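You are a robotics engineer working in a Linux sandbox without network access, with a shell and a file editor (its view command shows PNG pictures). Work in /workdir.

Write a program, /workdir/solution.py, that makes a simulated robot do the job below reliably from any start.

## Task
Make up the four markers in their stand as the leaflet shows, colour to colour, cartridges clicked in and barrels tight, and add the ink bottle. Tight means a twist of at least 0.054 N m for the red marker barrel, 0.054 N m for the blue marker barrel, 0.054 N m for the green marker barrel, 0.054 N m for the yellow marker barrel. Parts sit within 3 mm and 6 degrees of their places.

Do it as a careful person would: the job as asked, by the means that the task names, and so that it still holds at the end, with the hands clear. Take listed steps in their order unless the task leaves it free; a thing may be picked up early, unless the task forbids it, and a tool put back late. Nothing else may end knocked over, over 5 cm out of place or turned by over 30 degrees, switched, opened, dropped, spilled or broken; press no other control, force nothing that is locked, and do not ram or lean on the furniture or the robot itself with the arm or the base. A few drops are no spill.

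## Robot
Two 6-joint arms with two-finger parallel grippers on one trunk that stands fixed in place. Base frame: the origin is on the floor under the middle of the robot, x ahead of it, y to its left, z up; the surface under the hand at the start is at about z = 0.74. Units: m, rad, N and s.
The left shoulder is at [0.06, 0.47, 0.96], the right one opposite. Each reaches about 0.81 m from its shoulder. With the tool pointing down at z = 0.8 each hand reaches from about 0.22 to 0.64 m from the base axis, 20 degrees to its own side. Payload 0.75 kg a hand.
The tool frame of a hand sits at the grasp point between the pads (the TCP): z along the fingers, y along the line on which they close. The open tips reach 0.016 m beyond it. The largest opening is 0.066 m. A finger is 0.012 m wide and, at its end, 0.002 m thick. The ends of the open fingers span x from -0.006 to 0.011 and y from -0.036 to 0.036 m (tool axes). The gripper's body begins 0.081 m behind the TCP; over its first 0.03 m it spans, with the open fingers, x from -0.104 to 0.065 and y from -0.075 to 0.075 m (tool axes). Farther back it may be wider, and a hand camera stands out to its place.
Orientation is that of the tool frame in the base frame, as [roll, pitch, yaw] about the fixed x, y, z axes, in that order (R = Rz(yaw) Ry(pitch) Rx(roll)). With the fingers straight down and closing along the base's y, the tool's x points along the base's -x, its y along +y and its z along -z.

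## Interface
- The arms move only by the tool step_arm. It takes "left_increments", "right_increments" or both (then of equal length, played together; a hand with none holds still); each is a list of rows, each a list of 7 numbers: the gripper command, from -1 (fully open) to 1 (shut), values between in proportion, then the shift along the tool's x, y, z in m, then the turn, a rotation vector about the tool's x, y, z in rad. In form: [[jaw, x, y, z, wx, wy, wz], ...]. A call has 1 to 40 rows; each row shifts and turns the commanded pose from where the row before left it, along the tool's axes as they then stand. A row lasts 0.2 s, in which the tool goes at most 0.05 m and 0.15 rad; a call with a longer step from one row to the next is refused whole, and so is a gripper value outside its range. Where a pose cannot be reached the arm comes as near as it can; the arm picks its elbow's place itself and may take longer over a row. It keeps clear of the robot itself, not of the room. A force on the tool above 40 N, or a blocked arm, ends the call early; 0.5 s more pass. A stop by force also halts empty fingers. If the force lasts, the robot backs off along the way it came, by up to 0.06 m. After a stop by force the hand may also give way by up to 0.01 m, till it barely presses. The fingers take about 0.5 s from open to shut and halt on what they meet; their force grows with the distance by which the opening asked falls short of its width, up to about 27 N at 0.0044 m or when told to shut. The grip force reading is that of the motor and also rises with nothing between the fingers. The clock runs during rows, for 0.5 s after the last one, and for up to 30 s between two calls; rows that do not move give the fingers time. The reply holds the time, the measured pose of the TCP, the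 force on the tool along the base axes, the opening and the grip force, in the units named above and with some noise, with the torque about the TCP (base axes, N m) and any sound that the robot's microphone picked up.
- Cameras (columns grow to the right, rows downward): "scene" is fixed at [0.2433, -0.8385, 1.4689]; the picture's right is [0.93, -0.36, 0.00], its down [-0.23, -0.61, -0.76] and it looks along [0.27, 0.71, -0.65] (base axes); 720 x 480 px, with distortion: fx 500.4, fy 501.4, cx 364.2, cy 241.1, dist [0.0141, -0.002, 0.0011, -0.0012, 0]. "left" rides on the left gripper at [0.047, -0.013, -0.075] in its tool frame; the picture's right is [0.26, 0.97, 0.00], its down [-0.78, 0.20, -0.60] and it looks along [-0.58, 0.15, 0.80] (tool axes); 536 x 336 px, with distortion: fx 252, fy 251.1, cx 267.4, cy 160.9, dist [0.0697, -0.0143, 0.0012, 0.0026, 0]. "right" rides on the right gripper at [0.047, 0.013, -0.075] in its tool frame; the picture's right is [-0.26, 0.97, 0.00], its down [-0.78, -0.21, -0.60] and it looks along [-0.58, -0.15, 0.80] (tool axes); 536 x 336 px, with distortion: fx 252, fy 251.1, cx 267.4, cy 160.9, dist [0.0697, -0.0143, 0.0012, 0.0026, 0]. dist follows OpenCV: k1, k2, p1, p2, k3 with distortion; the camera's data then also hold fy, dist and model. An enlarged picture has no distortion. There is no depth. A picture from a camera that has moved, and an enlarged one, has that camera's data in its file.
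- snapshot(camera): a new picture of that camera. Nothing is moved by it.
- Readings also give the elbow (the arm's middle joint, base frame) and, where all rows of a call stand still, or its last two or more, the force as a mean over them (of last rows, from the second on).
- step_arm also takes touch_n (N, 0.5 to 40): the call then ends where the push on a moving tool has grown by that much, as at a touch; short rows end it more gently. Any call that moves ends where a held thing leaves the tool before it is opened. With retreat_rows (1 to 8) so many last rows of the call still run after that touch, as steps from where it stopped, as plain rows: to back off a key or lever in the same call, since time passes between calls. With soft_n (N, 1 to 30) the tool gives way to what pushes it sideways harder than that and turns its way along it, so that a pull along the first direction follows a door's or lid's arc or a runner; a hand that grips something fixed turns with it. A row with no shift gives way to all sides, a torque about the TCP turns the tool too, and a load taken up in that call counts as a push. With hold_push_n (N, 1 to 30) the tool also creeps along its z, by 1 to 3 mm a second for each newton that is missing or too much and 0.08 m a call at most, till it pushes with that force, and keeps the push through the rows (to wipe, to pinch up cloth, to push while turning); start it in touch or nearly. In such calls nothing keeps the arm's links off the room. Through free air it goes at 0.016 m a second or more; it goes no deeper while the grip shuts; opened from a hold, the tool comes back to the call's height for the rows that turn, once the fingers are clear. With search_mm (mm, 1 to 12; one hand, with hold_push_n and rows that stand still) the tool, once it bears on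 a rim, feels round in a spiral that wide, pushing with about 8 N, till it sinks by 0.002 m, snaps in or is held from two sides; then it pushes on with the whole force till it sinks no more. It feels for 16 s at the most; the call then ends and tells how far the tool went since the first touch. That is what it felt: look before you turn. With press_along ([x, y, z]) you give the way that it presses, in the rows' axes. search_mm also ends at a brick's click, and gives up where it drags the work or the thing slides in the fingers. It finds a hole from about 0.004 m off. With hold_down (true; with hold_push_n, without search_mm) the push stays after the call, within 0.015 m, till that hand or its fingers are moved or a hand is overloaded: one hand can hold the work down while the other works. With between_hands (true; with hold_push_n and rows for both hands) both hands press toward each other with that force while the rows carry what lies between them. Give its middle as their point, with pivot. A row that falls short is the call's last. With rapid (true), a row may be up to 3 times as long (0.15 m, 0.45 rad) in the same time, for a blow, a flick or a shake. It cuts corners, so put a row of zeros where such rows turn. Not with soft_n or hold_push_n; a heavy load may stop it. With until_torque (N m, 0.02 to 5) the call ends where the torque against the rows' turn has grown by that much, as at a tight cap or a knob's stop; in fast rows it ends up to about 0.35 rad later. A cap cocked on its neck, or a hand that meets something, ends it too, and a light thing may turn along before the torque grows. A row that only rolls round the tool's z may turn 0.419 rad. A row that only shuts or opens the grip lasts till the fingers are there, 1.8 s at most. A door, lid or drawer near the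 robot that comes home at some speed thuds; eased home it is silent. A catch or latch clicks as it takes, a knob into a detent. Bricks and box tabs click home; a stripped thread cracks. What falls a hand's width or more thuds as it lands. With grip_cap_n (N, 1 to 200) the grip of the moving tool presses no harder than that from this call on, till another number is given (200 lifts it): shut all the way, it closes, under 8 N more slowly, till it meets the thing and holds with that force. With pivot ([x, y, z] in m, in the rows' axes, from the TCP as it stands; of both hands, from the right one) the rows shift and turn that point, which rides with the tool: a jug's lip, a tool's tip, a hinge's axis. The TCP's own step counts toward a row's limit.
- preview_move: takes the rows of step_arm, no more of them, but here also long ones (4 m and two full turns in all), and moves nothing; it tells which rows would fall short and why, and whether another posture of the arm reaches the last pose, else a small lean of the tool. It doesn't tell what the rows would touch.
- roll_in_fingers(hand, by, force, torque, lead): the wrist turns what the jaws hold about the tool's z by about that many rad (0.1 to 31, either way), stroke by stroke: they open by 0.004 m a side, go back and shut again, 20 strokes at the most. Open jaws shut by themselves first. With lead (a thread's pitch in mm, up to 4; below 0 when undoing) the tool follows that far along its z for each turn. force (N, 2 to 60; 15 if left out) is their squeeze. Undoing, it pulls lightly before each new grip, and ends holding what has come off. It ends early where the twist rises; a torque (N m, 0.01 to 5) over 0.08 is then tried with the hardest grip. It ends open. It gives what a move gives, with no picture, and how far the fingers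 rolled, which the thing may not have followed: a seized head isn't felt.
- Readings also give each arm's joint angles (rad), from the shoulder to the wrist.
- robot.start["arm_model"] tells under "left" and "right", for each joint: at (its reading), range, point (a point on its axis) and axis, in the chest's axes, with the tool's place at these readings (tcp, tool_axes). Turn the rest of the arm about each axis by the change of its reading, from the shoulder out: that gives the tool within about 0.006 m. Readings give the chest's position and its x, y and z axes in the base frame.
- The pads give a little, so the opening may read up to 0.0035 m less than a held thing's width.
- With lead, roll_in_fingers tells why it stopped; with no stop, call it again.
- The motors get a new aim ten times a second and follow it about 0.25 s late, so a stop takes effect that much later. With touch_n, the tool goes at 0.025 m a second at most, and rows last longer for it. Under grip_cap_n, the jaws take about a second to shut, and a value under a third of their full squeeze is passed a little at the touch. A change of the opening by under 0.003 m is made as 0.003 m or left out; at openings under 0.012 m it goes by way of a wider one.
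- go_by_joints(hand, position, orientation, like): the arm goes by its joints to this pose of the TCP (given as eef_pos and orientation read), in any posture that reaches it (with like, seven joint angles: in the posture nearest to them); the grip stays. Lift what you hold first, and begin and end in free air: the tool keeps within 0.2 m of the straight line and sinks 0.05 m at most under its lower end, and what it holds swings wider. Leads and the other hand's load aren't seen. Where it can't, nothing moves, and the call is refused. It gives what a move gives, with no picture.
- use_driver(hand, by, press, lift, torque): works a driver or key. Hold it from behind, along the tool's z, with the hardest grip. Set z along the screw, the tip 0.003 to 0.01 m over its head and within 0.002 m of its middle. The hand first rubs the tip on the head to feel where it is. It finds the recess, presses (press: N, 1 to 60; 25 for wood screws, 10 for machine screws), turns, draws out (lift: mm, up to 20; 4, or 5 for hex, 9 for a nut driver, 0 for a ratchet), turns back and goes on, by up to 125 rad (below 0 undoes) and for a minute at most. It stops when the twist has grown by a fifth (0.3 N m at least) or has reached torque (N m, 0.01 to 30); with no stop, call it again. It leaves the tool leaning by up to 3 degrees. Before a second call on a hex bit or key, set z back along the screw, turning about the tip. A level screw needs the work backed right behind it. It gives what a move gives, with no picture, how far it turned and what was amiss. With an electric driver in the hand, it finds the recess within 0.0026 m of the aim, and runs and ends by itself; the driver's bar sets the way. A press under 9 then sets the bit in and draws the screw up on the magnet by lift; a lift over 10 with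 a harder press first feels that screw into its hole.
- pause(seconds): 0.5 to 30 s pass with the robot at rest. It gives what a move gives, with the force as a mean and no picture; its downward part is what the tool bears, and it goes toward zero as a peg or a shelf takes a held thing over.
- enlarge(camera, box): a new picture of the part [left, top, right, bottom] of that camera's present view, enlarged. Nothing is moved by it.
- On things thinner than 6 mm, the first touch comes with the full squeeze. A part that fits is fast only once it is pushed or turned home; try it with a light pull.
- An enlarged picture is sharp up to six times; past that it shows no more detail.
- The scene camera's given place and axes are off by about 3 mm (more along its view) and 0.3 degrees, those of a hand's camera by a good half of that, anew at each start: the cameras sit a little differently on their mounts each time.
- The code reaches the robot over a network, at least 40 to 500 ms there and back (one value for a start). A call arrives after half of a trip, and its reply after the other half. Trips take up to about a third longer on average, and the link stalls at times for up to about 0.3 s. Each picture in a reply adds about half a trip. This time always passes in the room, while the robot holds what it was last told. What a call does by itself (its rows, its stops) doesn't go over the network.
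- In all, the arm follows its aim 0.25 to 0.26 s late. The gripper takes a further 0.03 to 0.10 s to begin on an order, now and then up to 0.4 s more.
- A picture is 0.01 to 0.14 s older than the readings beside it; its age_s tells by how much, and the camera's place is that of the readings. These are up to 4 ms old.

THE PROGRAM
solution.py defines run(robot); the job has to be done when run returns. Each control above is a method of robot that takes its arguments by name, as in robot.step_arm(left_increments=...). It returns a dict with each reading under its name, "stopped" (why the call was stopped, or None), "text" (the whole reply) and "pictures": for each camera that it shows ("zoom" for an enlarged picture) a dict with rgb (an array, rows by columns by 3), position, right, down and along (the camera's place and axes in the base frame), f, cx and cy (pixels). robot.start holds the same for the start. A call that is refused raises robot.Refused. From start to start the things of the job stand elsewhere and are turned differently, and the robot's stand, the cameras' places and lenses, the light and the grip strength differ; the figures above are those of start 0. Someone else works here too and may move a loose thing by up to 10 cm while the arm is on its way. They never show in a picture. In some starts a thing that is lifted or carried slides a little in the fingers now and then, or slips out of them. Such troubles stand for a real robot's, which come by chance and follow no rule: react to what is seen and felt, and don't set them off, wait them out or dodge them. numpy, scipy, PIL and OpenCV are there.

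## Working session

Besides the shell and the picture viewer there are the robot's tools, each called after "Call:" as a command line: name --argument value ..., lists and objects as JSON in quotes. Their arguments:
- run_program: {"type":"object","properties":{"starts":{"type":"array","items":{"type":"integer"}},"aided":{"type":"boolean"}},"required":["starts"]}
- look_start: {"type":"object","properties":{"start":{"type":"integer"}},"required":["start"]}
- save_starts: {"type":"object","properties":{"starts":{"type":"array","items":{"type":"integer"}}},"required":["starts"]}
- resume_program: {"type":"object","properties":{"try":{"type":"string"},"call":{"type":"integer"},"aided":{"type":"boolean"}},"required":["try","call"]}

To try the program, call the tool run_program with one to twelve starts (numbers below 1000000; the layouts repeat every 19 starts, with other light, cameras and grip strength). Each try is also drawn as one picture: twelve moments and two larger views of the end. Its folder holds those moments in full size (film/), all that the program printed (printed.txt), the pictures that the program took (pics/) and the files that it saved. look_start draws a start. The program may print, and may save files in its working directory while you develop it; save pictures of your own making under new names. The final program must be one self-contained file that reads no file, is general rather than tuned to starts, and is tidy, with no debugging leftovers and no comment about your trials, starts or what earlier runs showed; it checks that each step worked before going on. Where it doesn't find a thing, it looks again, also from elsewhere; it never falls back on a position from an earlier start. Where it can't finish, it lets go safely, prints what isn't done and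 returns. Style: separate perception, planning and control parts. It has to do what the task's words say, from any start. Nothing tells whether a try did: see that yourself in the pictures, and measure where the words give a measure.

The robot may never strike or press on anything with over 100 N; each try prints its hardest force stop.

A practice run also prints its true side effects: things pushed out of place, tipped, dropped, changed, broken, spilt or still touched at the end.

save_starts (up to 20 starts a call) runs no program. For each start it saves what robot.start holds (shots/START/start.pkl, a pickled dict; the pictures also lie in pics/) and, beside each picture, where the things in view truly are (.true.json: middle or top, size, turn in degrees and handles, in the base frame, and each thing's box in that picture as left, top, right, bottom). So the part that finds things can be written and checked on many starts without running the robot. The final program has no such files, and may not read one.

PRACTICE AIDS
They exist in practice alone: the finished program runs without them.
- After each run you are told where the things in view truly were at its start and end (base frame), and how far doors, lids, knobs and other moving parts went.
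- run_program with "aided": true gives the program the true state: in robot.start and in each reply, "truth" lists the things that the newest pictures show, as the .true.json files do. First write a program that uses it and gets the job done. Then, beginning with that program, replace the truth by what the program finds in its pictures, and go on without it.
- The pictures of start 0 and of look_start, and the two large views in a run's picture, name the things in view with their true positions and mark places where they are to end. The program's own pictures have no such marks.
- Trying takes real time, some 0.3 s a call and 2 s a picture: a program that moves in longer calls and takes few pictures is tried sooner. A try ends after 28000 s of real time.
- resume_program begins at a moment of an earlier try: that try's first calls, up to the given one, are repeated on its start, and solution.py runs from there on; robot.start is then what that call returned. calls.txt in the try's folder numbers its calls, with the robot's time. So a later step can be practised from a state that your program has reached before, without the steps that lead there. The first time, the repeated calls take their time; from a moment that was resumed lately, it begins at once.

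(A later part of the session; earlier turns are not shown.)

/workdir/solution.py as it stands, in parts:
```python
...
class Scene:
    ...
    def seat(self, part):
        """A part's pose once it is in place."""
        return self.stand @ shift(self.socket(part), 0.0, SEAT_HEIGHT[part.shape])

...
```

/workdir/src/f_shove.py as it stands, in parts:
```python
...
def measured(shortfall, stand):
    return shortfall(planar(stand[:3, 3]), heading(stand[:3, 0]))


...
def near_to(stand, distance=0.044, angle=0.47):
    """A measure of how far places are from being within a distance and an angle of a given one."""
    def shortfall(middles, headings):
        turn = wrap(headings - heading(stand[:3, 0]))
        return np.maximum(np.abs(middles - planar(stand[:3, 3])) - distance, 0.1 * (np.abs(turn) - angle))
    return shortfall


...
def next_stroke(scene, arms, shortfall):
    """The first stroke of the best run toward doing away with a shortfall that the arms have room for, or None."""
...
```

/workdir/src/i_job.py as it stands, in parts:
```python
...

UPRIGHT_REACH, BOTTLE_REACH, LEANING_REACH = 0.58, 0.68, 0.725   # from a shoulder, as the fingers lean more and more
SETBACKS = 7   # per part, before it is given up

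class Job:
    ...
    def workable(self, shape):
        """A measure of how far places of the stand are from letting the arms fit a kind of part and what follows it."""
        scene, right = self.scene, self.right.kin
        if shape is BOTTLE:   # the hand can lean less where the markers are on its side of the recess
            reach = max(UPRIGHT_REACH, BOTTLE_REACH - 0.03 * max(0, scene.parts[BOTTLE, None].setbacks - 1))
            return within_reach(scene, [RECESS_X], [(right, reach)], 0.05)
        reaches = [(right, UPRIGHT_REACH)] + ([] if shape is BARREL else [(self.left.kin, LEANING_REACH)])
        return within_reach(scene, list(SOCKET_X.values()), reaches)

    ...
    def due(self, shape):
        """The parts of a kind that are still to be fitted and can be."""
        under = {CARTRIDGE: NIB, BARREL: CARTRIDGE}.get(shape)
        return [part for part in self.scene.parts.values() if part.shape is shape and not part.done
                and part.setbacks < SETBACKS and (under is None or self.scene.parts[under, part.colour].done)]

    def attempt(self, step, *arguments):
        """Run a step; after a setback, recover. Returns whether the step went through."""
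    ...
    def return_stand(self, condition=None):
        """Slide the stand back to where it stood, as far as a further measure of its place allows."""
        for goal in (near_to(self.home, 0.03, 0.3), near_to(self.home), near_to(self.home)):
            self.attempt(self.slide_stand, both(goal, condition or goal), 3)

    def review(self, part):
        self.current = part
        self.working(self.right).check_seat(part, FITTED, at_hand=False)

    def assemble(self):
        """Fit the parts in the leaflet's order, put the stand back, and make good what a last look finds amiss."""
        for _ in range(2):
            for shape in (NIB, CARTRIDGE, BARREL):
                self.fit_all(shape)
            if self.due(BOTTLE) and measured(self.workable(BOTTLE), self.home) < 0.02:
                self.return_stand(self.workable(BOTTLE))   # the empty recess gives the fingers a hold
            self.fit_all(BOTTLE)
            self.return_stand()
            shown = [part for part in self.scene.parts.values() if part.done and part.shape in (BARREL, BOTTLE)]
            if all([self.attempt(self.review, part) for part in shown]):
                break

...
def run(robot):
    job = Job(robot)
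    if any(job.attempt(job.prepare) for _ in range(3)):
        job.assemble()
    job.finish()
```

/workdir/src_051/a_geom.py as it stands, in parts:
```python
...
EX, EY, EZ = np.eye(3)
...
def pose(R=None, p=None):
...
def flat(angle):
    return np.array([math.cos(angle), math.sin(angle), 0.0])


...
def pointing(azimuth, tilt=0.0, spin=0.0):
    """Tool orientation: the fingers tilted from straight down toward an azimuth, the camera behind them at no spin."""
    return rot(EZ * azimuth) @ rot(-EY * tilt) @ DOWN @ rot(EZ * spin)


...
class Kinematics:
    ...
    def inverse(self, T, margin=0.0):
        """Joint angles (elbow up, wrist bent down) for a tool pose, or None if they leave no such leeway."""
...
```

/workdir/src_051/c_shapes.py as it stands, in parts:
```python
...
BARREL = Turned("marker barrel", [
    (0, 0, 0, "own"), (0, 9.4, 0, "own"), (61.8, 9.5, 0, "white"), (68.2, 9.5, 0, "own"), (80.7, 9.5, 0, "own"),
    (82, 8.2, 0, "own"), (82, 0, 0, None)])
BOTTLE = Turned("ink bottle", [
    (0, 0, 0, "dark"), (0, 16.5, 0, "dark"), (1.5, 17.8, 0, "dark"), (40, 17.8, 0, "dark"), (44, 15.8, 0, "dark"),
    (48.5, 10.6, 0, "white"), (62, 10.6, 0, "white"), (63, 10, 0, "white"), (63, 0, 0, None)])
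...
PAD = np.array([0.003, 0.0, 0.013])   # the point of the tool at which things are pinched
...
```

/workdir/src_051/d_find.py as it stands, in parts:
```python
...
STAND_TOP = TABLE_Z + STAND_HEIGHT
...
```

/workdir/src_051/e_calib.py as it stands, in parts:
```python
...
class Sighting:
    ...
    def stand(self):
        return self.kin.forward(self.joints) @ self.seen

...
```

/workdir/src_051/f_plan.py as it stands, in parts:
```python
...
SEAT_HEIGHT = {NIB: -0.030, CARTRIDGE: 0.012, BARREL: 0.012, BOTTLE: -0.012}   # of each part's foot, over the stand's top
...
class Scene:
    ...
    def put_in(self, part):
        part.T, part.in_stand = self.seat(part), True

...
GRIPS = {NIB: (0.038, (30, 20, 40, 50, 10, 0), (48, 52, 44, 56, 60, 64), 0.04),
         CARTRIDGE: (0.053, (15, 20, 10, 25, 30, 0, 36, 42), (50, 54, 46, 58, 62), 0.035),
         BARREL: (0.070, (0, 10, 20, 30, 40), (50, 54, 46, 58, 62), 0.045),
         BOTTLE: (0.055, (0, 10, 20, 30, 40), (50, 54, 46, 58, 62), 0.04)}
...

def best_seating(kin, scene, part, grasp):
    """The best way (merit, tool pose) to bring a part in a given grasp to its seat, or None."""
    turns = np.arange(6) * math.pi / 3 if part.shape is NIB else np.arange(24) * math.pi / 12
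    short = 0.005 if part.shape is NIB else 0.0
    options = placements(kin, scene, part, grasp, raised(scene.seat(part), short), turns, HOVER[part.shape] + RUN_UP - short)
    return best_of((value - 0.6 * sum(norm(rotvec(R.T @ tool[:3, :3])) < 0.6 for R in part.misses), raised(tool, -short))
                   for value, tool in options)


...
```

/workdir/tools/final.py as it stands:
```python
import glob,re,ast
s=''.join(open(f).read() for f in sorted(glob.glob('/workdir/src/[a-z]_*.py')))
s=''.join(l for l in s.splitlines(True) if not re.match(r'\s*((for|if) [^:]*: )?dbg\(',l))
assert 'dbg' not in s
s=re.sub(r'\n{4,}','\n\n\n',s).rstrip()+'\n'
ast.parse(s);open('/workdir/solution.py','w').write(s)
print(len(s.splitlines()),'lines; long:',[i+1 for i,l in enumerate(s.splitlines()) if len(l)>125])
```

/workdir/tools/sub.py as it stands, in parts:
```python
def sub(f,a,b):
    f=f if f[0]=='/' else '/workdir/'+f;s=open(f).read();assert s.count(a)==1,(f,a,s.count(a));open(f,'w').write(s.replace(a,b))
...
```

```bash
cd /workdir; grep -n "UPRIGHT_REACH" src/*.py; cat > /tmp/e.py <<'EOF'
exec(open('/workdir/tools/sub.py').read())
P='src/f_plan.py'
sub(P,'''def best_seating(kin''','''def upright_reach(kin):
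    """How far from its shoulder an arm can hold its hand upright over a barrel in the stand."""
    height = STAND_TOP + SEAT_HEIGHT[BARREL] + GRIPS[BARREL][0] + 0.048
    under, way = kin.shoulder * [1, 1, 0] + EZ * height, flat(-0.8 * np.sign(kin.shoulder[1]))
    return max(reach for reach in np.arange(0.5, 0.62, 0.001)
               if kin.inverse(pose(pointing(0.0), under + way * reach) @ pose(p=-PAD), 0.04) is not None)


def best_seating(kin''')
J='src/i_job.py'
sub(J,'''UPRIGHT_REACH, BOTTLE_REACH, LEANING_REACH = 0.58, 0.68, 0.725   # from a shoulder, as the fingers lean more and more
''','''BOTTLE_REACH, LEANING_REACH = 0.68, 0.725   # from a shoulder, with fingers that lean as far as a bottle or a cartridge lets
''')
sub(J,'''        scene, right = self.scene, self.right.kin
        if shape is BOTTLE:   # the hand can lean less where the markers are on its side of the recess
            reach = max(UPRIGHT_REACH, BOTTLE''','''        scene, right, upright = self.scene, self.right.kin, upright_reach(self.right.kin)
        if shape is BOTTLE:   # the hand can lean less where the markers are on its side of the recess
            reach = max(upright, BOTTLE''')
sub(J,'[(right, UPRIGHT_REACH)]','[(right, upright)]')
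EOF
python3 /tmp/e.py; python3 tools/final.py; python3 tools/lint.py
(python3 tools/t29.py 0,6 > /tmp/a.txt 2>&1 &  RANDOM_PLACE=1 python3 tools/t29.py 0,5 > /tmp/b.txt 2>&1; wait); grep "BAD\|tight\|strokes" /tmp/a.txt /tmp/b.txt | cut -c1-250
```

```text
src/i_job.py:7:UPRIGHT_REACH, BOTTLE_REACH, LEANING_REACH = 0.58, 0.68, 0.725   # from a shoulder, as the fingers lean more and more
src/i_job.py:241:            reach = max(UPRIGHT_REACH, BOTTLE_REACH - 0.03 * max(0, scene.parts[BOTTLE, None].setbacks - 1))
src/i_job.py:243:        reaches = [(right, UPRIGHT_REACH)] + ([] if shape is BARREL else [(self.left.kin, LEANING_REACH)])
2902 lines; long: []
undefined set()
unused []
twice set()
Still running in the background as job /tmp/bash_jobs.1000/6d644e55917e (pid 14364).
```

```bash
cd /workdir; tail -n +7 /tmp/bash_jobs.1000/6d644e55917e/stdout; wc -l /tmp/a.txt /tmp/b.txt; awk '{n=0;for(i=1;i<=NF;i++) if($i~/^[LR][crs][0-9]/) n++; if(n>=9) print}' /tmp/a.txt /tmp/b.txt | cut -c1-220
```

```text
twice set()
/tmp/a.txt:strokes 429 bad 0
/tmp/b.txt:11 3 [ 0.42 -0.03  0.89] Lc175 | | -> 110mm 47deg BAD 45s
/tmp/b.txt:strokes 394 bad 1
  115 /tmp/a.txt
   96 /tmp/b.txt
  211 total
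11 3 Rc175 Rs138 Lr88 | Rc150 Rs38 Rs88 Rc25 Ls138 | Ls25 -> 10mm 17deg  16s
0 0 [ 0.57 -0.17 -2.88] Rc100 Rs163 Rc38 Rs125 | Rc100 Rs175 Rs100 | Rs75 Rs25 -> 12mm 8deg  13s
1 4 [ 0.58  0.01 -2.78] Rc175 Ls175 Rc175 Lc63 Lc12 Rr150 | Rs175 Lc112 Lc75 Ls162 Lc175 Rs62 | Ls50 Rs100 Ls88 -> 15mm 12deg  28s
7 4 [ 0.48 -0.22  3.03] Rs150 Rc88 Rr175 Rs25 | Rs62 Rs175 Rc150 Rs112 | Rs38 -> 18mm 15deg  13s
13 1 [ 0.57 -0.08  3.13] Rc162 Rs175 Rs62 | Rs175 Rc175 Rc12 Rc25 Ls75 | Ls12 Rs50 -> 18mm 12deg  18s
```

```bash
cd /workdir; grep "^10 " /tmp/a.txt; rm -rf src_t; cp -r src src_t; sed -i 's/self.home) < 0.02:/self.home) < 0.06:/' src_t/i_job.py; grep -n "self.home) <" src_t/i_job.py
(SRC=src_t python3 tools/t29.py 0,6 > /tmp/a2.txt 2>&1 &  SRC=src_t RANDOM_PLACE=1 python3 tools/t29.py 0,5 > /tmp/b2.txt 2>&1; wait); grep "BAD\|tight\|strokes" /tmp/a2.txt /tmp/b2.txt | cut -c1-250; grep "^10 " /tmp/a2.txt
```

```text
10 0 Ls75 | | Rs63 -> 10mm 5deg  3s
10 1 Ls75 | | Rs50 -> 19mm 5deg  3s
10 2 Ls75 | | Rs62 -> 9mm 12deg  3s
10 3 Ls75 | | Rs50 -> 14mm 6deg  3s
10 4 Ls75 | | Rs50 -> 14mm 1deg  3s
10 5 Ls75 | | Rs62 -> 16mm 1deg  3s
330:            if self.due(BOTTLE) and measured(self.workable(BOTTLE), self.home) < 0.06:
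Still running in the background as job /tmp/bash_jobs.1000/81540d795470 (pid 14571).
```

```bash
cd /workdir; tail -n +8 /tmp/bash_jobs.1000/81540d795470/stdout; for f in a b a2 b2; do awk -v f=$f '/->/{n=split($0,w,"|"); s=gsub(/[LR][crs][0-9]/,"&",w[3]); after+=s; for(i=1;i<=NF;i++) if($i=="->"){d=$(i+1)+0;a=$(i+2)+0; if(d>35||a>22) far++}} END{print f,"after bottle",after,"far",far}' /tmp/$f.txt; done
```

```text
/tmp/a2.txt:strokes 485 bad 0
/tmp/b2.txt:strokes 426 bad 0
10 0 Ls75 | Lc38 Rs25 Lc25 | Rs50 -> 25mm 14deg  5s
10 1 Ls75 | Lc25 Rs37 Lc25 Lc12 | Rs38 Ls62 -> 12mm 10deg  6s
10 2 Ls75 | Lc38 Rs25 | Rs38 Ls38 -> 14mm 8deg  5s
10 3 Ls75 | Lc25 Lc37 Ls50 Ls13 Lc63 | Rs62 Ls50 -> 20mm 4deg  12s
10 4 Ls75 | Lc25 Lc25 Ls75 Lc113 | Rs25 Ls75 -> 6mm 13deg  14s
10 5 Ls75 | Lc50 Ls50 Ls75 | Rs38 Ls50 -> 2mm 10deg  7s
a after bottle 95 far 
b after bottle 59 far 3
a2 after bottle 95 far 
b2 after bottle 48 far 
```

```bash
cd /workdir; rm -rf src_t; cat > /tmp/e.py <<'EOF'
exec(open('/workdir/tools/sub.py').read())
J='src/i_job.py'
sub(J,'''    def review(self, part):
''','''    def return_before_bottle(self):
        """Slide the stand back while its empty recess gives a hold, if the bottle can go in there or it can't be later."""
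        scene, bottle, workable = self.scene, self.scene.parts[BOTTLE, None], self.workable(BOTTLE)
        present = bottle.T, bottle.in_stand
        scene.put_in(bottle)
        first = measured(workable, self.home) < 0.02 or next_stroke(scene, self.arms, near_to(self.home)) is None
        bottle.T, bottle.in_stand = present
        if first:
            self.return_stand(workable)

    def review(self, part):
''')
sub(J,'''            if self.due(BOTTLE) and measured(self.workable(BOTTLE), self.home) < 0.02:
                self.return_stand(self.workable(BOTTLE))   # the empty recess gives the fingers a hold
''','''            if self.due(BOTTLE):
                self.return_before_bottle()
''')
sub(J,'''"""Slide the stand back while its empty recess gives a hold, if the bottle can go in there or it can't be later."""''',
'''"""Slide the stand back by its empty recess, unless that puts the recess out of reach and it can wait."""''')
EOF
python3 /tmp/e.py; python3 tools/final.py; python3 tools/lint.py
(python3 tools/t29.py 0,3 > /tmp/a3.txt 2>&1 &  RANDOM_PLACE=1 python3 tools/t29.py 3,5 > /tmp/b3.txt 2>&1; wait); grep "BAD\|tight\|strokes\|Error" /tmp/a3.txt /tmp/b3.txt | cut -c1-250; grep "^10 " /tmp/a3.txt; grep "^11 3" /tmp/b3.txt
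```

```text
2912 lines; long: []
undefined set()
unused []
twice set()
/tmp/a3.txt:strokes 214 bad 0
/tmp/b3.txt:strokes 166 bad 0
10 0 Ls75 | | Rs63 -> 10mm 5deg  3s
10 1 Ls75 | | Rs50 -> 19mm 5deg  3s
10 2 Ls75 | | Rs62 -> 9mm 12deg  3s
11 3 [ 0.42 -0.03  0.89] Lc175 | Lc138 Ls25 Lc25 Lc25 Ls63 Ls100 Lc38 | Ls100 Rs88 -> 19mm 5deg  25s
```

```bash
cd /workdir; cat > /tmp/e.py <<'EOF'
exec(open('/workdir/tools/sub.py').read())
sub('src/i_job.py','''        job.assemble()
''','''        job.attempt(job.assemble)
''')
EOF
python3 /tmp/e.py; python3 tools/final.py; python3 tools/lint.py; sed -n 1,40p solution.py; grep -n -i "start \|trial\|run \|earlier\|debug\|todo\|open(\|truth\|pickle\|print(" solution.py | grep "#\|\"\"\"\|open(\|truth\|pickle\|print(" | cut -c1-170; tail -30 solution.py; rm -rf src_052; cp -r src src_052; cp solution.py final_052.py
```

```text
2912 lines; long: []
undefined set()
unused []
twice set()
import contextlib
import copy
import itertools
import math

import cv2
import numpy as np
from scipy import ndimage
from scipy.optimize import least_squares
from scipy.spatial import cKDTree
from scipy.spatial.transform import Rotation

# ======================================================================
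# Geometry
# ======================================================================

EX, EY, EZ = np.eye(3)
DOWN = np.diag([-1.0, 1.0, -1.0])


class Trouble(Exception):
    """A step didn't go as planned."""


def unit(v):
    v = np.asarray(v, float)
    return v / (np.linalg.norm(v, axis=-1, keepdims=True) + 1e-12)


def norm(v):
    return float(np.linalg.norm(v))


def wrap(angle, period=2 * math.pi):
    return (angle + period / 2) % period - period / 2


def rot(rotvec):
    return cv2.Rodrigues(np.asarray(rotvec, float).reshape(3, 1))[0]

1201:    """How good a run of tool poses is for the arm's joints and for clearance (up to 2), or None if it won't do."""
1690:    """A straight run of the shut fingers, in a hole of the stand or against its side."""
1738:    """How many of the stand's earlier poses lie close to each of many places."""
1751:    """The run of up to four strokes that best does away with a shortfall; it is empty if none is worth making."""
1773:    """The first stroke of the best run toward doing away with a shortfall that the arms have room for, or None."""
1960:        """Run through joint angles, each joint's aim leading by its friction."""
2172:        """Of some tool poses, the free one that shows the most of some points; earlier ones win a tie."""
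2404:        """See the held part, start downward and see the stand. Returns the tool's pose with the part seated."""
2821:        print(f"setback: {trouble}")
2842:        """Run a step; after a setback, recover. Returns whether the step went through."""
2851:                print(f"setback: {further}")
2903:        print("not fitted: " + ", ".join(left_over) if left_over else "all parts are fitted")
2905:            print("the stand isn't back in its place")
        """Fit the parts in the leaflet's order, put the stand back, and make good what a last look finds amiss."""
        for _ in range(2):
            for shape in (NIB, CARTRIDGE, BARREL):
                self.fit_all(shape)
            if self.due(BOTTLE):
                self.return_before_bottle()
            self.fit_all(BOTTLE)
            self.return_stand()
            shown = [part for part in self.scene.parts.values() if part.done and part.shape in (BARREL, BOTTLE)]
            if all([self.attempt(self.review, part) for part in shown]):
                break

    def finish(self):
        """Lay down whatever is still held, get the hands clear and tell what isn't done."""
        for hand in self.hands * 2:
            if hand.still_holds():
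                self.attempt(self.lay_down, hand)
        for hand in self.hands:
            self.attempt(hand.park)
        left_over = [part.name for part in self.scene.parts.values() if not part.done]
        print("not fitted: " + ", ".join(left_over) if left_over else "all parts are fitted")
        if self.home is not None and measured(near_to(self.home), self.scene.stand) > 0.005:
            print("the stand isn't back in its place")


def run(robot):
    job = Job(robot)
    if any(job.attempt(job.prepare) for _ in range(3)):
        job.attempt(job.assemble)
    job.finish()
```

```bash
cd /workdir; head -3 src/a_geom.py; python3 - <<'EOF'
f='src/a_geom.py';s=open(f).read()
doc='''"""Makes up four markers in their stand and adds the ink bottle.

Perception fits outline models of the stand, the boards and the parts to the pictures; the stand also serves to
calibrate both arms. Planning chooses grasps, hand-overs, routes and the strokes that slide the stand into reach and
back. Control makes up for the joints' friction and feels each part into its seat. The job, at the end of the file,
fits nibs, cartridges, barrels and bottle in that order, checks every step and tries again after a setback.
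"""

'''
if not s.startswith('"""'): open(f,'w').write(doc+s.lstrip('\n'))
EOF
python3 tools/final.py; python3 tools/lint.py; head -12 solution.py; rm -rf src_052; cp -r src src_052; cp solution.py final_052.py; md5sum solution.py
```

```text
import contextlib
import copy
import itertools
2920 lines; long: []
undefined set()
unused []
twice set()
"""Makes up four markers in their stand and adds the ink bottle.

Perception fits outline models of the stand, the boards and the parts to the pictures; the stand also serves to
calibrate both arms. Planning chooses grasps, hand-overs, routes and the strokes that slide the stand into reach and
back. Control makes up for the joints' friction and feels each part into its seat. The job, at the end of the file,
fits nibs, cartridges, barrels and bottle in that order, checks every step and tries again after a setback.
"""

import contextlib
import copy
import itertools
import math
3359fdd71df314d17b5ce08b5b5f399d  solution.py
```

Call:
run_program --starts '[86,87,60,61,63,65,66,58,69,70,72,73]' --aided false

```text
start 86: the program ran to its end; ended at 2372 s after 1428 calls; force stops 0; side effects: none; picture: runs/052_start86/film.png
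truly, at the start (base frame, m): marker stand middle [0.405, -0.016, 0.76], turned 66.0 degrees; red nib unit middle [0.401, 0.368, 0.756], turned -37.0 degrees; blue nib unit middle [0.393, 0.307, 0.756], turned -4.0 degrees; green nib unit middle [0.356, 0.247, 0.756], turned 108.0 degrees; yellow nib unit middle [0.354, 0.305, 0.756], turned 102.0 degrees; ink bottle middle [0.313, -0.446, 0.779], turned -9.0 degrees; red ink cartridge middle [0.511, 0.255, 0.779], turned -90.0 degrees; red marker barrel middle [0.442, -0.407, 0.789], turned -83.0 degrees; blue ink cartridge middle [0.512, 0.371, 0.779], turned -90.0 degrees; blue marker barrel middle [0.43, -0.318, 0.789], turned -83.0 degrees; green ink cartridge middle [0.51, 0.197, 0.779], turned -90.0 degrees; green marker barrel middle [0.346, -0.329, 0.789], turned -83.0 degrees; yellow ink cartridge middle [0.511, 0.313, 0.779], turned -90.0 degrees; yellow marker barrel middle [0.357, -0.418, 0.789], turned -83.0 degrees; parts board middle [0.456, 0.286, 0.753], turned -90.0 degrees; parts board middle [0.454, -0.386, 0.752], turned -83.0 degrees
truly, at the end (base frame, m): marker stand middle [0.381, -0.026, 0.76], turned 69.0 degrees; red nib unit middle [0.343, -0.123, 0.775], turned 129.0 degrees; blue nib unit middle [0.362, -0.075, 0.775], turned 69.0 degrees; green nib unit middle [0.38, -0.026, 0.775], turned 69.0 degrees; yellow nib unit middle [0.399, 0.022, 0.775], turned 69.0 degrees; ink bottle middle [0.418, 0.073, 0.8], turned 134.0 degrees; red ink cartridge middle [0.343, -0.123, 0.823], turned -103.0 degrees; blue marker barrel middle [0.362, -0.075, 0.833], turned -13.0 degrees; green marker barrel middle [0.38, -0.026, 0.833], turned -13.0 degrees; yellow marker barrel middle [0.399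, 0.022, 0.833], turned 2.0 degrees; parts board middle [0.458, -0.384, 0.752], turned -83.0 degrees; parts board middle [0.456, 0.286, 0.753], turned -90.0 degrees
setback: the fingers didn't close on the red marker barrel
setback: the fingers didn't close on the red marker barrel
setback: the fingers didn't close on the red marker barrel
setback: the fingers didn't close on the red marker barrel
setback: the fingers didn't close on the red marker barrel
setback: the fingers didn't close on the red marker barrel
setback: the fingers didn't close on the red marker barrel
setback: a pose is out of reach
not fitted: red marker barrel

start 87: the program ran to its end; ended at 3376 s after 1741 calls; force stops 5, the hardest at 40 N; side effects: none; picture: runs/052_start87/film.png
truly, at the start (base frame, m): marker stand middle [0.55, -0.042, 0.76], turned -110.0 degrees; red nib unit middle [0.371, 0.232, 0.756], turned -160.0 degrees; blue nib unit middle [0.377, 0.322, 0.756], turned -16.0 degrees; green nib unit middle [0.403, 0.269, 0.756], turned 11.0 degrees; yellow nib unit middle [0.322, 0.25, 0.756], turned -128.0 degrees; red ink cartridge middle [0.507, 0.22, 0.779], turned -91.0 degrees; red marker barrel middle [0.441, -0.372, 0.789], turned -88.0 degrees; blue ink cartridge middle [0.509, 0.336, 0.779], turned -91.0 degrees; blue marker barrel middle [0.437, -0.282, 0.789], turned -88.0 degrees; green ink cartridge middle [0.505, 0.162, 0.779], turned -91.0 degrees; green marker barrel middle [0.352, -0.286, 0.789], turned -88.0 degrees; yellow ink cartridge middle [0.508, 0.278, 0.779], turned -91.0 degrees; yellow marker barrel middle [0.356, -0.376, 0.789], turned -88.0 degrees; parts board middle [0.452, 0.252, 0.753], turned -91.0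 degrees
truly, at the end (base frame, m): marker stand middle [0.541, -0.063, 0.76], turned -114.0 degrees; red nib unit middle [0.583, 0.032, 0.775], turned 126.0 degrees; blue nib unit middle [0.562, -0.016, 0.775], turned -114.0 degrees; green nib unit middle [0.541, -0.063, 0.775], turned -114.0 degrees; yellow nib unit middle [0.52, -0.11, 0.775], turned -54.0 degrees; ink bottle middle [0.499, -0.16, 0.8], turned 164.0 degrees; red ink cartridge middle [0.583, 0.032, 0.823], turned 34.0 degrees; red marker barrel middle [0.583, 0.032, 0.833], turned -25.0 degrees; blue ink cartridge middle [0.562, -0.016, 0.823], turned 30.0 degrees; blue marker barrel middle [0.562, -0.016, 0.833], turned 156.0 degrees; green ink cartridge middle [0.541, -0.063, 0.823], turned 33.0 degrees; green marker barrel middle [0.541, -0.063, 0.833], turned 157.0 degrees; yellow ink cartridge middle [0.52, -0.11, 0.823], turned -24.0 degrees; yellow marker barrel middle [0.52, -0.11, 0.833], turned 157.0 degrees; parts board middle [0.453, -0.351, 0.752], turned -87.0 degrees; parts board middle [0.45, 0.253, 0.753], turned -91.0 degrees
setback: the green ink cartridge didn't click
setback: the red ink cartridge didn't go in
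setback: the green marker barrel slipped from the fingers
all parts are fitted

start 60: the program ran to its end; ended at 1734 s after 966 calls; force stops 0; side effects: none; picture: runs/052_start60/film.png
truly, at the start (base frame, m): marker stand middle [0.475, -0.081, 0.76], turned 23.0 degrees; red nib unit middle [0.444, 0.258, 0.756], turned -108.0 degrees; blue nib unit middle [0.322, 0.278, 0.756], turned -125.0 degrees; green nib unit middle [0.308, 0.227, 0.756], turned 117.0 degrees; yellow nib unit middle [0.366, 0.273, 0.756], turned 64.0 degrees; ink bottle middle [0.423, -0.452, 0.779], turned 129.0 degrees; red ink cartridge middle [0.511, 0.274, 0.779], turned -90.0 degrees; red marker barrel middle [0.457, -0.377, 0.789], turned -84.0 degrees; blue ink cartridge middle [0.511, 0.39, 0.779], turned -90.0 degrees; blue marker barrel middle [0.447, -0.288, 0.789], turned -84.0 degrees; green ink cartridge middle [0.511, 0.216, 0.779], turned -90.0 degrees; green marker barrel middle [0.363, -0.297, 0.789], turned -84.0 degrees; yellow ink cartridge middle [0.511, 0.332, 0.779], turned -90.0 degrees; yellow marker barrel middle [0.372, -0.386, 0.789], turned -84.0 degrees; parts board middle [0.456, 0.305, 0.753], turned -90.0 degrees; parts board middle [0.469, -0.356, 0.752], turned -84.0 degrees
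truly, at the end (base frame, m): marker stand middle [0.478, -0.094, 0.76], turned 29.0 degrees; red nib unit middle [0.387, -0.145, 0.775], turned 89.0 degrees; blue nib unit middle [0.432, -0.119, 0.775], turned 90.0 degrees; green nib unit middle [0.478, -0.094, 0.775], turned 30.0 degrees; yellow nib unit middle [0.523, -0.068, 0.775], turned 29.0 degrees; ink bottle middle [0.57, -0.042, 0.8], turned -96.0 degrees; red ink cartridge middle [0.387, -0.145, 0.823], turned -58.0 degrees; red marker barrel middle [0.387, -0.145, 0.833], turned -54.0 degrees; blue ink cartridge middle [0.432, -0.119, 0.823], turned -56.0 degrees; blue marker barrel middle [0.432, -0.119, 0.833], turned -54.0 degrees; green ink cartridge middle [0.478, -0.094, 0.823], turned -63.0 degrees; green marker barrel middle [0.478, -0.094, 0.833], turned -53.0 degrees; yellow ink cartridge middle [0.523, -0.068, 0.823], turned -61.0 degrees; yellow marker barrel middle [0.523, -0.068, 0.833], turned 21.0 degrees; parts board middle [0.469, -0.357, 0.752], turned -84.0 degrees; parts board middle [0.459, 0.305, 0.753], turned -90.0 degrees
setback: there is no way to take the green nib unit
all parts are fitted

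start 61: the program ran to its end; ended at 2060 s after 1309 calls; force stops 1, the hardest at 40 N; side effects: none; picture: runs/052_start61/film.png
truly, at the start (base frame, m): marker stand middle [0.481, -0.139, 0.76], turned 172.0 degrees; red nib unit middle [0.334, 0.166, 0.756], turned 162.0 degrees; blue nib unit middle [0.376, 0.27, 0.756], turned -18.0 degrees; green nib unit middle [0.414, 0.246, 0.756], turned -81.0 degrees; yellow nib unit middle [0.27, 0.215, 0.748], turned 172.0 degrees; ink bottle middle [0.455, -0.525, 0.779], turned 77.0 degrees; red ink cartridge middle [0.514, 0.179, 0.779], turned -85.0 degrees; red marker barrel middle [0.457, -0.462, 0.789], turned -82.0 degrees; blue ink cartridge middle [0.504, 0.295, 0.779], turned -85.0 degrees; blue marker barrel middle [0.445, -0.373, 0.789], turned -82.0 degrees; green ink cartridge middle [0.519, 0.122, 0.779], turned -85.0 degrees; green marker barrel middle [0.361, -0.384, 0.789], turned -82.0 degrees; yellow ink cartridge middle [0.509, 0.237, 0.779], turned -85.0 degrees; yellow marker barrel middle [0.373, -0.473, 0.789], turned -82.0 degrees; parts board middle [0.457, 0.205, 0.753], turned -85.0 degrees; parts board middle [0.469, -0.44, 0.752], turned -82.0 degrees
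truly, at the end (base frame, m): marker stand middle [0.469, -0.134, 0.76], turned 173.0 degrees; red nib unit middle [0.572, -0.147, 0.775], turned 53.0 degrees; blue nib unit middle [0.52, -0.141, 0.775], turned 173.0 degrees; green nib unit middle [0.469, -0.134, 0.775], turned 173.0 degrees; yellow nib unit middle [0.417, -0.127, 0.775], turned 113.0 degrees; ink bottle middle [0.364, -0.12, 0.8], turned -51.0 degrees; red ink cartridge middle [0.572, -0.147, 0.823], turned -21.0 degrees; red marker barrel middle [0.572, -0.147, 0.833], turned 91.0 degrees; blue ink cartridge middle [0.52, -0.141, 0.823], turned -30.0 degrees; blue marker barrel middle [0.52, -0.141, 0.833], turned -178.0 degrees; green ink cartridge middle [0.469, -0.134, 0.823], turned -54.0 degrees; green marker barrel middle [0.469, -0.134, 0.833], turned 75.0 degrees; yellow ink cartridge middle [0.417, -0.127, 0.823], turned -84.0 degrees; yellow marker barrel middle [0.417, -0.127, 0.833], turned 69.0 degrees; parts board middle [0.465, -0.44, 0.752], turned -82.0 degrees
setback: the red nib unit isn't where it was
all parts are fitted

start 63: the program ran to its end; ended at 2280 s after 1454 calls; force stops 0; side effects: none; picture: runs/052_start63/film.png
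truly, at the start (base frame, m): marker stand middle [0.514, -0.006, 0.76], turned 45.0 degrees; red nib unit middle [0.432, 0.233, 0.756], turned 73.0 degrees; blue nib unit middle [0.441, 0.377, 0.756], turned 157.0 degrees; green nib unit middle [0.477, 0.299, 0.756], turned -105.0 degrees; yellow nib unit middle [0.406, 0.328, 0.756], turned -165.0 degrees; ink bottle middle [0.421, -0.4, 0.779], turned 170.0 degrees; red ink cartridge middle [0.561, 0.274, 0.779], turned -90.0 degrees; red marker barrel middle [0.478, -0.33, 0.789], turned -100.0 degrees; blue ink cartridge middle [0.561, 0.39, 0.779], turned -90.0 degrees; blue marker barrel middle [0.494, -0.241, 0.789], turned -100.0 degrees; green ink cartridge middle [0.561, 0.216, 0.779], turned -90.0 degrees; green marker barrel middle [0.41, -0.226, 0.789], turned -100.0 degrees; yellow ink cartridge middle [0.561, 0.332, 0.779], turned -90.0 degrees; yellow marker barrel middle [0.394, -0.315, 0.789], turned -100.0 degrees; parts board middle [0.506, 0.305, 0.753], turned -90.0 degrees; parts board middle [0.496, -0.312, 0.752], turned -100.0 degrees
truly, at the end (base frame, m): marker stand middle [0.504, 0.008, 0.76], turned 41.0 degrees; red nib unit middle [0.426, -0.06, 0.775], turned 41.0 degrees; yellow nib unit middle [0.543, 0.043, 0.775], turned -139.0 degrees; ink bottle middle [0.583, 0.078, 0.8], turned -28.0 degrees; red marker barrel middle [0.426, -0.06, 0.833], turned -92.0 degrees; blue marker barrel middle [0.465, -0.026, 0.833], turned -98.0 degrees; green marker barrel middle [0.504, 0.008, 0.833], turned -164.0 degrees; yellow ink cartridge middle [0.605, 0.493, 0.745], turned -162.0 degrees; yellow marker barrel middle [0.395, -0.314, 0.789], turned -100.0 degrees; parts board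 middle [0.497, -0.312, 0.752], turned -100.0 degrees; parts board middle [0.507, 0.306, 0.753], turned -90.0 degrees
setback: the yellow ink cartridge didn't go in
setback: the yellow ink cartridge didn't go in
setback: the yellow ink cartridge didn't go in
setback: there is no room to take the yellow ink cartridge
setback: there is no way to take the yellow ink cartridge
setback: there is no room to take the yellow ink cartridge
setback: there is no way to take the yellow ink cartridge
setback: the green marker barrel slipped from the fingers
not fitted: yellow ink cartridge, yellow marker barrel

start 65: the program ran to its end; ended at 1734 s after 1020 calls; force stops 0; side effects: none; picture: runs/052_start65/film.png
truly, at the start (base frame, m): marker stand middle [0.477, -0.058, 0.76], turned -62.0 degrees; red nib unit middle [0.439, 0.285, 0.756], turned -103.0 degrees; blue nib unit middle [0.444, 0.228, 0.756], turned -13.0 degrees; green nib unit middle [0.33, 0.274, 0.756], turned 41.0 degrees; yellow nib unit middle [0.344, 0.231, 0.756], turned -57.0 degrees; ink bottle middle [0.334, -0.496, 0.779], turned -167.0 degrees; red ink cartridge middle [0.511, 0.224, 0.779], turned -90.0 degrees; red marker barrel middle [0.467, -0.452, 0.789], turned -93.0 degrees; blue ink cartridge middle [0.511, 0.34, 0.779], turned -90.0 degrees; blue marker barrel middle [0.472, -0.362, 0.789], turned -93.0 degrees; green ink cartridge middle [0.511, 0.166, 0.779], turned -90.0 degrees; green marker barrel middle [0.387, -0.357, 0.789], turned -93.0 degrees; yellow ink cartridge middle [0.511, 0.282, 0.779], turned -90.0 degrees; yellow marker barrel middle [0.382, -0.447, 0.789], turned -93.0 degrees; parts board middle [0.456, 0.255, 0.753], turned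 -90.0 degrees
truly, at the end (base frame, m): marker stand middle [0.474, -0.05, 0.76], turned -57.0 degrees; red nib unit middle [0.418, 0.038, 0.775], turned -57.0 degrees; blue nib unit middle [0.445, -0.006, 0.775], turned -57.0 degrees; green nib unit middle [0.474, -0.049, 0.775], turned -56.0 degrees; yellow nib unit middle [0.501, -0.093, 0.775], turned -58.0 degrees; ink bottle middle [0.531, -0.139, 0.8], turned 14.0 degrees; red ink cartridge middle [0.418, 0.038, 0.823], turned -159.0 degrees; red marker barrel middle [0.418, 0.038, 0.833], turned -52.0 degrees; blue ink cartridge middle [0.445, -0.006, 0.823], turned -114.0 degrees; blue marker barrel middle [0.445, -0.006, 0.833], turned -16.0 degrees; green ink cartridge middle [0.474, -0.049, 0.823], turned -79.0 degrees; green marker barrel middle [0.474, -0.049, 0.833], turned 103.0 degrees; yellow ink cartridge middle [0.501, -0.093, 0.823], turned -62.0 degrees; yellow marker barrel middle [0.501, -0.093, 0.833], turned -30.0 degrees; parts board middle [0.482, -0.432, 0.752], turned -93.0 degrees; parts board middle [0.453, 0.256, 0.753], turned -90.0 degrees
all parts are fitted

start 66: the program ran to its end; ended at 1822 s after 1084 calls; force stops 0; side effects: none; picture: runs/052_start66/film.png
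truly, at the start (base frame, m): marker stand middle [0.456, -0.075, 0.76], turned -28.0 degrees; red nib unit middle [0.315, 0.264, 0.756], turned 87.0 degrees; blue nib unit middle [0.439, 0.213, 0.756], turned -24.0 degrees; green nib unit middle [0.436, 0.277, 0.756], turned 37.0 degrees; yellow nib unit middle [0.319, 0.223, 0.756], turned -176.0 degrees; ink bottle middle [0.564, -0.411, 0.779], turned -175.0 degrees; red ink cartridge middle [0.511, 0.228, 0.779], turned -88.0 degrees; red marker barrel middle [0.44, -0.437, 0.789], turned -83.0 degrees; blue ink cartridge middle [0.507, 0.344, 0.779], turned -88.0 degrees; blue marker barrel middle [0.428, -0.348, 0.789], turned -83.0 degrees; green ink cartridge middle [0.514, 0.17, 0.779], turned -88.0 degrees; green marker barrel middle [0.344, -0.359, 0.789], turned -83.0 degrees; yellow ink cartridge middle [0.509, 0.286, 0.779], turned -88.0 degrees; yellow marker barrel middle [0.355, -0.448, 0.789], turned -83.0 degrees; parts board middle [0.455, 0.257, 0.753], turned -88.0 degrees; parts board middle [0.452, -0.415, 0.752], turned -83.0 degrees
truly, at the end (base frame, m): marker stand middle [0.449, -0.086, 0.76], turned -33.0 degrees; red nib unit middle [0.388, 0.175, 0.756], turned -149.0 degrees; blue nib unit middle [0.405, -0.057, 0.775], turned -33.0 degrees; green nib unit middle [0.449, -0.085, 0.775], turned 87.0 degrees; yellow nib unit middle [0.492, -0.114, 0.775], turned 90.0 degrees; ink bottle middle [0.537, -0.145, 0.8], turned -104.0 degrees; red ink cartridge middle [0.53, 0.225, 0.779], turned -77.0 degrees; red marker barrel middle [0.439, -0.437, 0.789], turned -83.0 degrees; blue ink cartridge middle [0.405, -0.057, 0.823], turned -87.0 degrees; blue marker barrel middle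 [0.405, -0.057, 0.833], turned -86.0 degrees; green ink cartridge middle [0.449, -0.085, 0.823], turned -60.0 degrees; green marker barrel middle [0.449, -0.085, 0.833], turned -101.0 degrees; yellow ink cartridge middle [0.492, -0.114, 0.823], turned -65.0 degrees; yellow marker barrel middle [0.492, -0.114, 0.833], turned -8.0 degrees; parts board middle [0.451, -0.415, 0.752], turned -83.0 degrees; parts board middle [0.474, 0.253, 0.753], turned -88.0 degrees
setback: the fingers didn't get to the green nib unit
setback: the fingers didn't get to the green nib unit
setback: the fingers didn't get to the green nib unit
setback: the fingers didn't get to the green nib unit
setback: the fingers didn't get to the green nib unit
setback: the fingers didn't get to the green nib unit
setback: there is no way to take the red nib unit
setback: the fingers didn't get to the red nib unit
setback: the red nib unit isn't where it was
setback: there is no way to take the red nib unit
setback: the fingers didn't get to the red nib unit
setback: the fingers didn't get to the red nib unit
setback: the fingers didn't get to the red nib unit
not fitted: red nib unit, red ink cartridge, red marker barrel

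start 58: the program ran to its end; ended at 2290 s after 1148 calls; force stops 0; side effects: none; picture: runs/052_start58/film.png
truly, at the start (base frame, m): marker stand middle [0.489, 0.055, 0.76], turned 7.0 degrees; red nib unit middle [0.412, 0.44, 0.756], turned 45.0 degrees; blue nib unit middle [0.325, 0.358, 0.749], turned 106.0 degrees; green nib unit middle [0.452, 0.365, 0.756], turned -179.0 degrees; yellow nib unit middle [0.374, 0.369, 0.756], turned -6.0 degrees; ink bottle middle [0.522, -0.402, 0.779], turned 159.0 degrees; red ink cartridge middle [0.561, 0.324, 0.779], turned -90.0 degrees; red marker barrel middle [0.493, -0.342, 0.789], turned -87.0 degrees; blue ink cartridge middle [0.561, 0.44, 0.779], turned -90.0 degrees; blue marker barrel middle [0.488, -0.253, 0.789], turned -87.0 degrees; green ink cartridge middle [0.561, 0.266, 0.779], turned -90.0 degrees; green marker barrel middle [0.403, -0.257, 0.789], turned -87.0 degrees; yellow ink cartridge middle [0.561, 0.382, 0.779], turned -90.0 degrees; yellow marker barrel middle [0.408, -0.347, 0.789], turned -87.0 degrees; parts board middle [0.506, 0.355, 0.753], turned -90.0 degrees; parts board middle [0.507, -0.322, 0.752], turned -87.0 degrees
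truly, at the end (base frame, m): marker stand middle [0.472, 0.073, 0.76], turned 18.0 degrees; red nib unit middle [0.373, 0.04, 0.775], turned 19.0 degrees; blue nib unit middle [0.423, 0.056, 0.775], turned 19.0 degrees; green nib unit middle [0.471, 0.073, 0.775], turned 79.0 degrees; yellow nib unit middle [0.521, 0.089, 0.775], turned 138.0 degrees; ink bottle middle [0.572, 0.106, 0.8], turned -100.0 degrees; red ink cartridge middle [0.373, 0.04, 0.823], turned -101.0 degrees; red marker barrel middle [0.373, 0.04, 0.833], turned -61.0 degrees; blue ink cartridge middle [0.423, 0.056, 0.823], turned -109.0 degrees; blue marker barrel middle [0.423, 0.056, 0.833], turned -61.0 degrees; green ink cartridge middle [0.471, 0.073, 0.823], turned -95.0 degrees; green marker barrel middle [0.471, 0.073, 0.833], turned -61.0 degrees; yellow ink cartridge middle [0.521, 0.089, 0.823], turned -70.0 degrees; yellow marker barrel middle [0.521, 0.089, 0.833], turned 172.0 degrees; parts board middle [0.506, 0.355, 0.753], turned -90.0 degrees; parts board middle [0.511, -0.342, 0.752], turned -81.0 degrees
all parts are fitted

start 69: the program ran to its end; ended at 2425 s after 1561 calls; force stops 1, the hardest at 40 N; side effects: none; picture: runs/052_start69/film.png
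truly, at the start (base frame, m): marker stand middle [0.587, -0.179, 0.76], turned 99.0 degrees; red nib unit middle [0.338, 0.095, 0.756], turned -58.0 degrees; blue nib unit middle [0.385, 0.093, 0.756], turned 179.0 degrees; green nib unit middle [0.417, 0.173, 0.756], turned 154.0 degrees; yellow nib unit middle [0.262, 0.179, 0.748], turned -18.0 degrees; ink bottle middle [0.524, -0.494, 0.779], turned 29.0 degrees; red ink cartridge middle [0.509, 0.123, 0.779], turned -92.0 degrees; red marker barrel middle [0.458, -0.525, 0.789], turned -82.0 degrees; blue ink cartridge middle [0.513, 0.238, 0.779], turned -92.0 degrees; blue marker barrel middle [0.446, -0.436, 0.789], turned -82.0 degrees; green ink cartridge middle [0.507, 0.065, 0.779], turned -92.0 degrees; green marker barrel middle [0.362, -0.447, 0.789], turned -82.0 degrees; yellow ink cartridge middle [0.511, 0.18, 0.779], turned -92.0 degrees; yellow marker barrel middle [0.374, -0.536, 0.789], turned -82.0 degrees; parts board middle [0.455, 0.155, 0.753], turned -92.0 degrees; parts board middle [0.471, -0.503, 0.752], turned -82.0 degrees
truly, at the end (base frame, m): marker stand middle [0.568, -0.178, 0.76], turned 99.0 degrees; red nib unit middle [0.584, -0.28, 0.775], turned 159.0 degrees; blue nib unit middle [0.576, -0.229, 0.775], turned 159.0 degrees; green nib unit middle [0.568, -0.178, 0.775], turned -141.0 degrees; yellow nib unit middle [0.56, -0.127, 0.775], turned 99.0 degrees; ink bottle middle [0.551, -0.073, 0.8], turned 112.0 degrees; red ink cartridge middle [0.584, -0.28, 0.823], turned 16.0 degrees; red marker barrel middle [0.584, -0.28, 0.833], turned -28.0 degrees; blue ink cartridge middle [0.576, -0.229, 0.823], turned 9.0 degrees; blue marker barrel middle [0.576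, -0.229, 0.833], turned 71.0 degrees; green ink cartridge middle [0.568, -0.178, 0.823], turned 11.0 degrees; green marker barrel middle [0.568, -0.178, 0.833], turned 17.0 degrees; yellow ink cartridge middle [0.56, -0.127, 0.823], turned 5.0 degrees; yellow marker barrel middle [0.56, -0.127, 0.833], turned 62.0 degrees; parts board middle [0.471, -0.502, 0.752], turned -83.0 degrees
setback: the green nib unit didn't go in
all parts are fitted

start 70: the program ran to its end; ended at 2120 s after 1242 calls; force stops 0; side effects: none; picture: runs/052_start70/film.png
truly, at the start (base frame, m): marker stand middle [0.517, -0.082, 0.76], turned -33.0 degrees; red nib unit middle [0.499, 0.213, 0.756], turned 110.0 degrees; blue nib unit middle [0.354, 0.172, 0.756], turned 72.0 degrees; green nib unit middle [0.488, 0.294, 0.756], turned -79.0 degrees; yellow nib unit middle [0.362, 0.26, 0.756], turned -66.0 degrees; ink bottle middle [0.423, -0.502, 0.779], turned 133.0 degrees; red ink cartridge middle [0.562, 0.211, 0.779], turned -93.0 degrees; red marker barrel middle [0.502, -0.418, 0.789], turned -95.0 degrees; blue ink cartridge middle [0.569, 0.326, 0.779], turned -93.0 degrees; blue marker barrel middle [0.51, -0.329, 0.789], turned -95.0 degrees; green ink cartridge middle [0.559, 0.153, 0.779], turned -93.0 degrees; green marker barrel middle [0.425, -0.322, 0.789], turned -95.0 degrees; yellow ink cartridge middle [0.566, 0.268, 0.779], turned -93.0 degrees; yellow marker barrel middle [0.418, -0.411, 0.789], turned -95.0 degrees; parts board middle [0.509, 0.245, 0.753], turned -93.0 degrees; parts board middle [0.519, -0.4, 0.752], turned -95.0 degrees
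truly, at the end (base frame, m): marker stand middle [0.514, -0.103, 0.76], turned -35.0 degrees; blue nib unit middle [0.471, -0.073, 0.775], turned 25.0 degrees; green nib unit middle [0.513, -0.103, 0.775], turned -35.0 degrees; yellow nib unit middle [0.556, -0.133, 0.775], turned -35.0 degrees; ink bottle middle [0.6, -0.165, 0.8], turned -53.0 degrees; red marker barrel middle [0.428, -0.044, 0.833], turned 35.0 degrees; blue marker barrel middle [0.471, -0.073, 0.833], turned -102.0 degrees; green marker barrel middle [0.513, -0.103, 0.833], turned -169.0 degrees; yellow ink cartridge middle [0.556, -0.133, 0.823], turned 121.0 degrees; yellow marker barrel middle [0.556, -0.133, 0.833], turned 129.0 degrees; parts board middle [0.517, -0.4, 0.752], turned -94.0 degrees
setback: the blue nib unit isn't in the fingers
setback: the yellow ink cartridge can't be handed over as it is held
all parts are fitted

start 72: the program ran to its end; ended at 2502 s after 1277 calls; force stops 0; side effects: none; picture: runs/052_start72/film.png
truly, at the start (base frame, m): marker stand middle [0.557, -0.127, 0.76], turned -95.0 degrees; red nib unit middle [0.303, 0.233, 0.756], turned -54.0 degrees; blue nib unit middle [0.447, 0.233, 0.756], turned -56.0 degrees; green nib unit middle [0.287, 0.192, 0.756], turned 59.0 degrees; yellow nib unit middle [0.349, 0.243, 0.756], turned 178.0 degrees; ink bottle middle [0.347, -0.541, 0.779], turned -64.0 degrees; red ink cartridge middle [0.508, 0.177, 0.779], turned -92.0 degrees; red marker barrel middle [0.458, -0.491, 0.789], turned -98.0 degrees; blue ink cartridge middle [0.513, 0.293, 0.779], turned -92.0 degrees; blue marker barrel middle [0.47, -0.402, 0.789], turned -98.0 degrees; green ink cartridge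 middle [0.506, 0.119, 0.779], turned -92.0 degrees; green marker barrel middle [0.386, -0.39, 0.789], turned -98.0 degrees; yellow ink cartridge middle [0.51, 0.235, 0.779], turned -92.0 degrees; yellow marker barrel middle [0.374, -0.479, 0.789], turned -98.0 degrees; parts board middle [0.454, 0.21, 0.753], turned -92.0 degrees
truly, at the end (base frame, m): marker stand middle [0.568, -0.132, 0.76], turned -100.0 degrees; red nib unit middle [0.586, -0.03, 0.775], turned -40.0 degrees; blue nib unit middle [0.577, -0.081, 0.775], turned -100.0 degrees; green nib unit middle [0.568, -0.132, 0.775], turned -99.0 degrees; yellow nib unit middle [0.558, -0.183, 0.775], turned -100.0 degrees; ink bottle middle [0.549, -0.236, 0.8], turned -88.0 degrees; red ink cartridge middle [0.586, -0.03, 0.823], turned -136.0 degrees; red marker barrel middle [0.586, -0.03, 0.833], turned -49.0 degrees; blue ink cartridge middle [0.577, -0.081, 0.823], turned -94.0 degrees; blue marker barrel middle [0.577, -0.081, 0.833], turned 126.0 degrees; green ink cartridge middle [0.568, -0.132, 0.823], turned -103.0 degrees; green marker barrel middle [0.568, -0.132, 0.833], turned 32.0 degrees; yellow ink cartridge middle [0.558, -0.183, 0.823], turned -80.0 degrees; yellow marker barrel middle [0.558, -0.183, 0.833], turned 161.0 degrees; parts board middle [0.475, -0.473, 0.752], turned -98.0 degrees
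all parts are fitted

start 73: the program ran to its end; ended at 2120 s after 1267 calls; force stops 0; side effects: none; picture: runs/052_start73/film.png
truly, at the start (base frame, m): marker stand middle [0.519, -0.049, 0.76], turned 80.0 degrees; red nib unit middle [0.419, 0.193, 0.756], turned -88.0 degrees; blue nib unit middle [0.393, 0.28, 0.756], turned 140.0 degrees; green nib unit middle [0.28, 0.231, 0.748], turned -16.0 degrees; yellow nib unit middle [0.343, 0.23, 0.756], turned -45.0 degrees; ink bottle middle [0.483, -0.466, 0.779], turned -159.0 degrees; red ink cartridge middle [0.511, 0.225, 0.779], turned -89.0 degrees; red marker barrel middle [0.446, -0.386, 0.789], turned -82.0 degrees; blue ink cartridge middle [0.508, 0.341, 0.779], turned -89.0 degrees; blue marker barrel middle [0.433, -0.297, 0.789], turned -82.0 degrees; green ink cartridge middle [0.512, 0.167, 0.779], turned -89.0 degrees; green marker barrel middle [0.349, -0.309, 0.789], turned -82.0 degrees; yellow ink cartridge middle [0.51, 0.283, 0.779], turned -89.0 degrees; yellow marker barrel middle [0.362, -0.398, 0.789], turned -82.0 degrees; parts board middle [0.455, 0.255, 0.753], turned -89.0 degrees; parts board middle [0.458, -0.364, 0.752], turned -82.0 degrees
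truly, at the end (base frame, m): marker stand middle [0.507, -0.029, 0.76], turned 81.0 degrees; red nib unit middle [0.49, -0.131, 0.775], turned 141.0 degrees; blue nib unit middle [0.498, -0.08, 0.775], turned 141.0 degrees; green nib unit middle [0.507, -0.029, 0.775], turned 141.0 degrees; yellow nib unit middle [0.515, 0.022, 0.775], turned 81.0 degrees; ink bottle middle [0.524, 0.076, 0.8], turned 9.0 degrees; red ink cartridge middle [0.49, -0.131, 0.823], turned -43.0 degrees; red marker barrel middle [0.49, -0.131, 0.833], turned -100.0 degrees; blue ink cartridge middle [0.498, -0.08, 0.823], turned -35.0 degrees; blue marker barrel middle [0.498, -0.08, 0.833], turned 0.0 degrees; green ink cartridge middle [0.507, -0.029, 0.823], turned -55.0 degrees; green marker barrel middle [0.507, -0.029, 0.833], turned 0.0 degrees; yellow ink cartridge middle [0.515, 0.022, 0.823], turned -4.0 degrees; yellow marker barrel middle [0.515, 0.022, 0.833], turned 45.0 degrees; parts board middle [0.459, -0.363, 0.752], turned -82.0 degrees; parts board middle [0.456, 0.261, 0.753], turned -88.0 degrees
all parts are fitted
```

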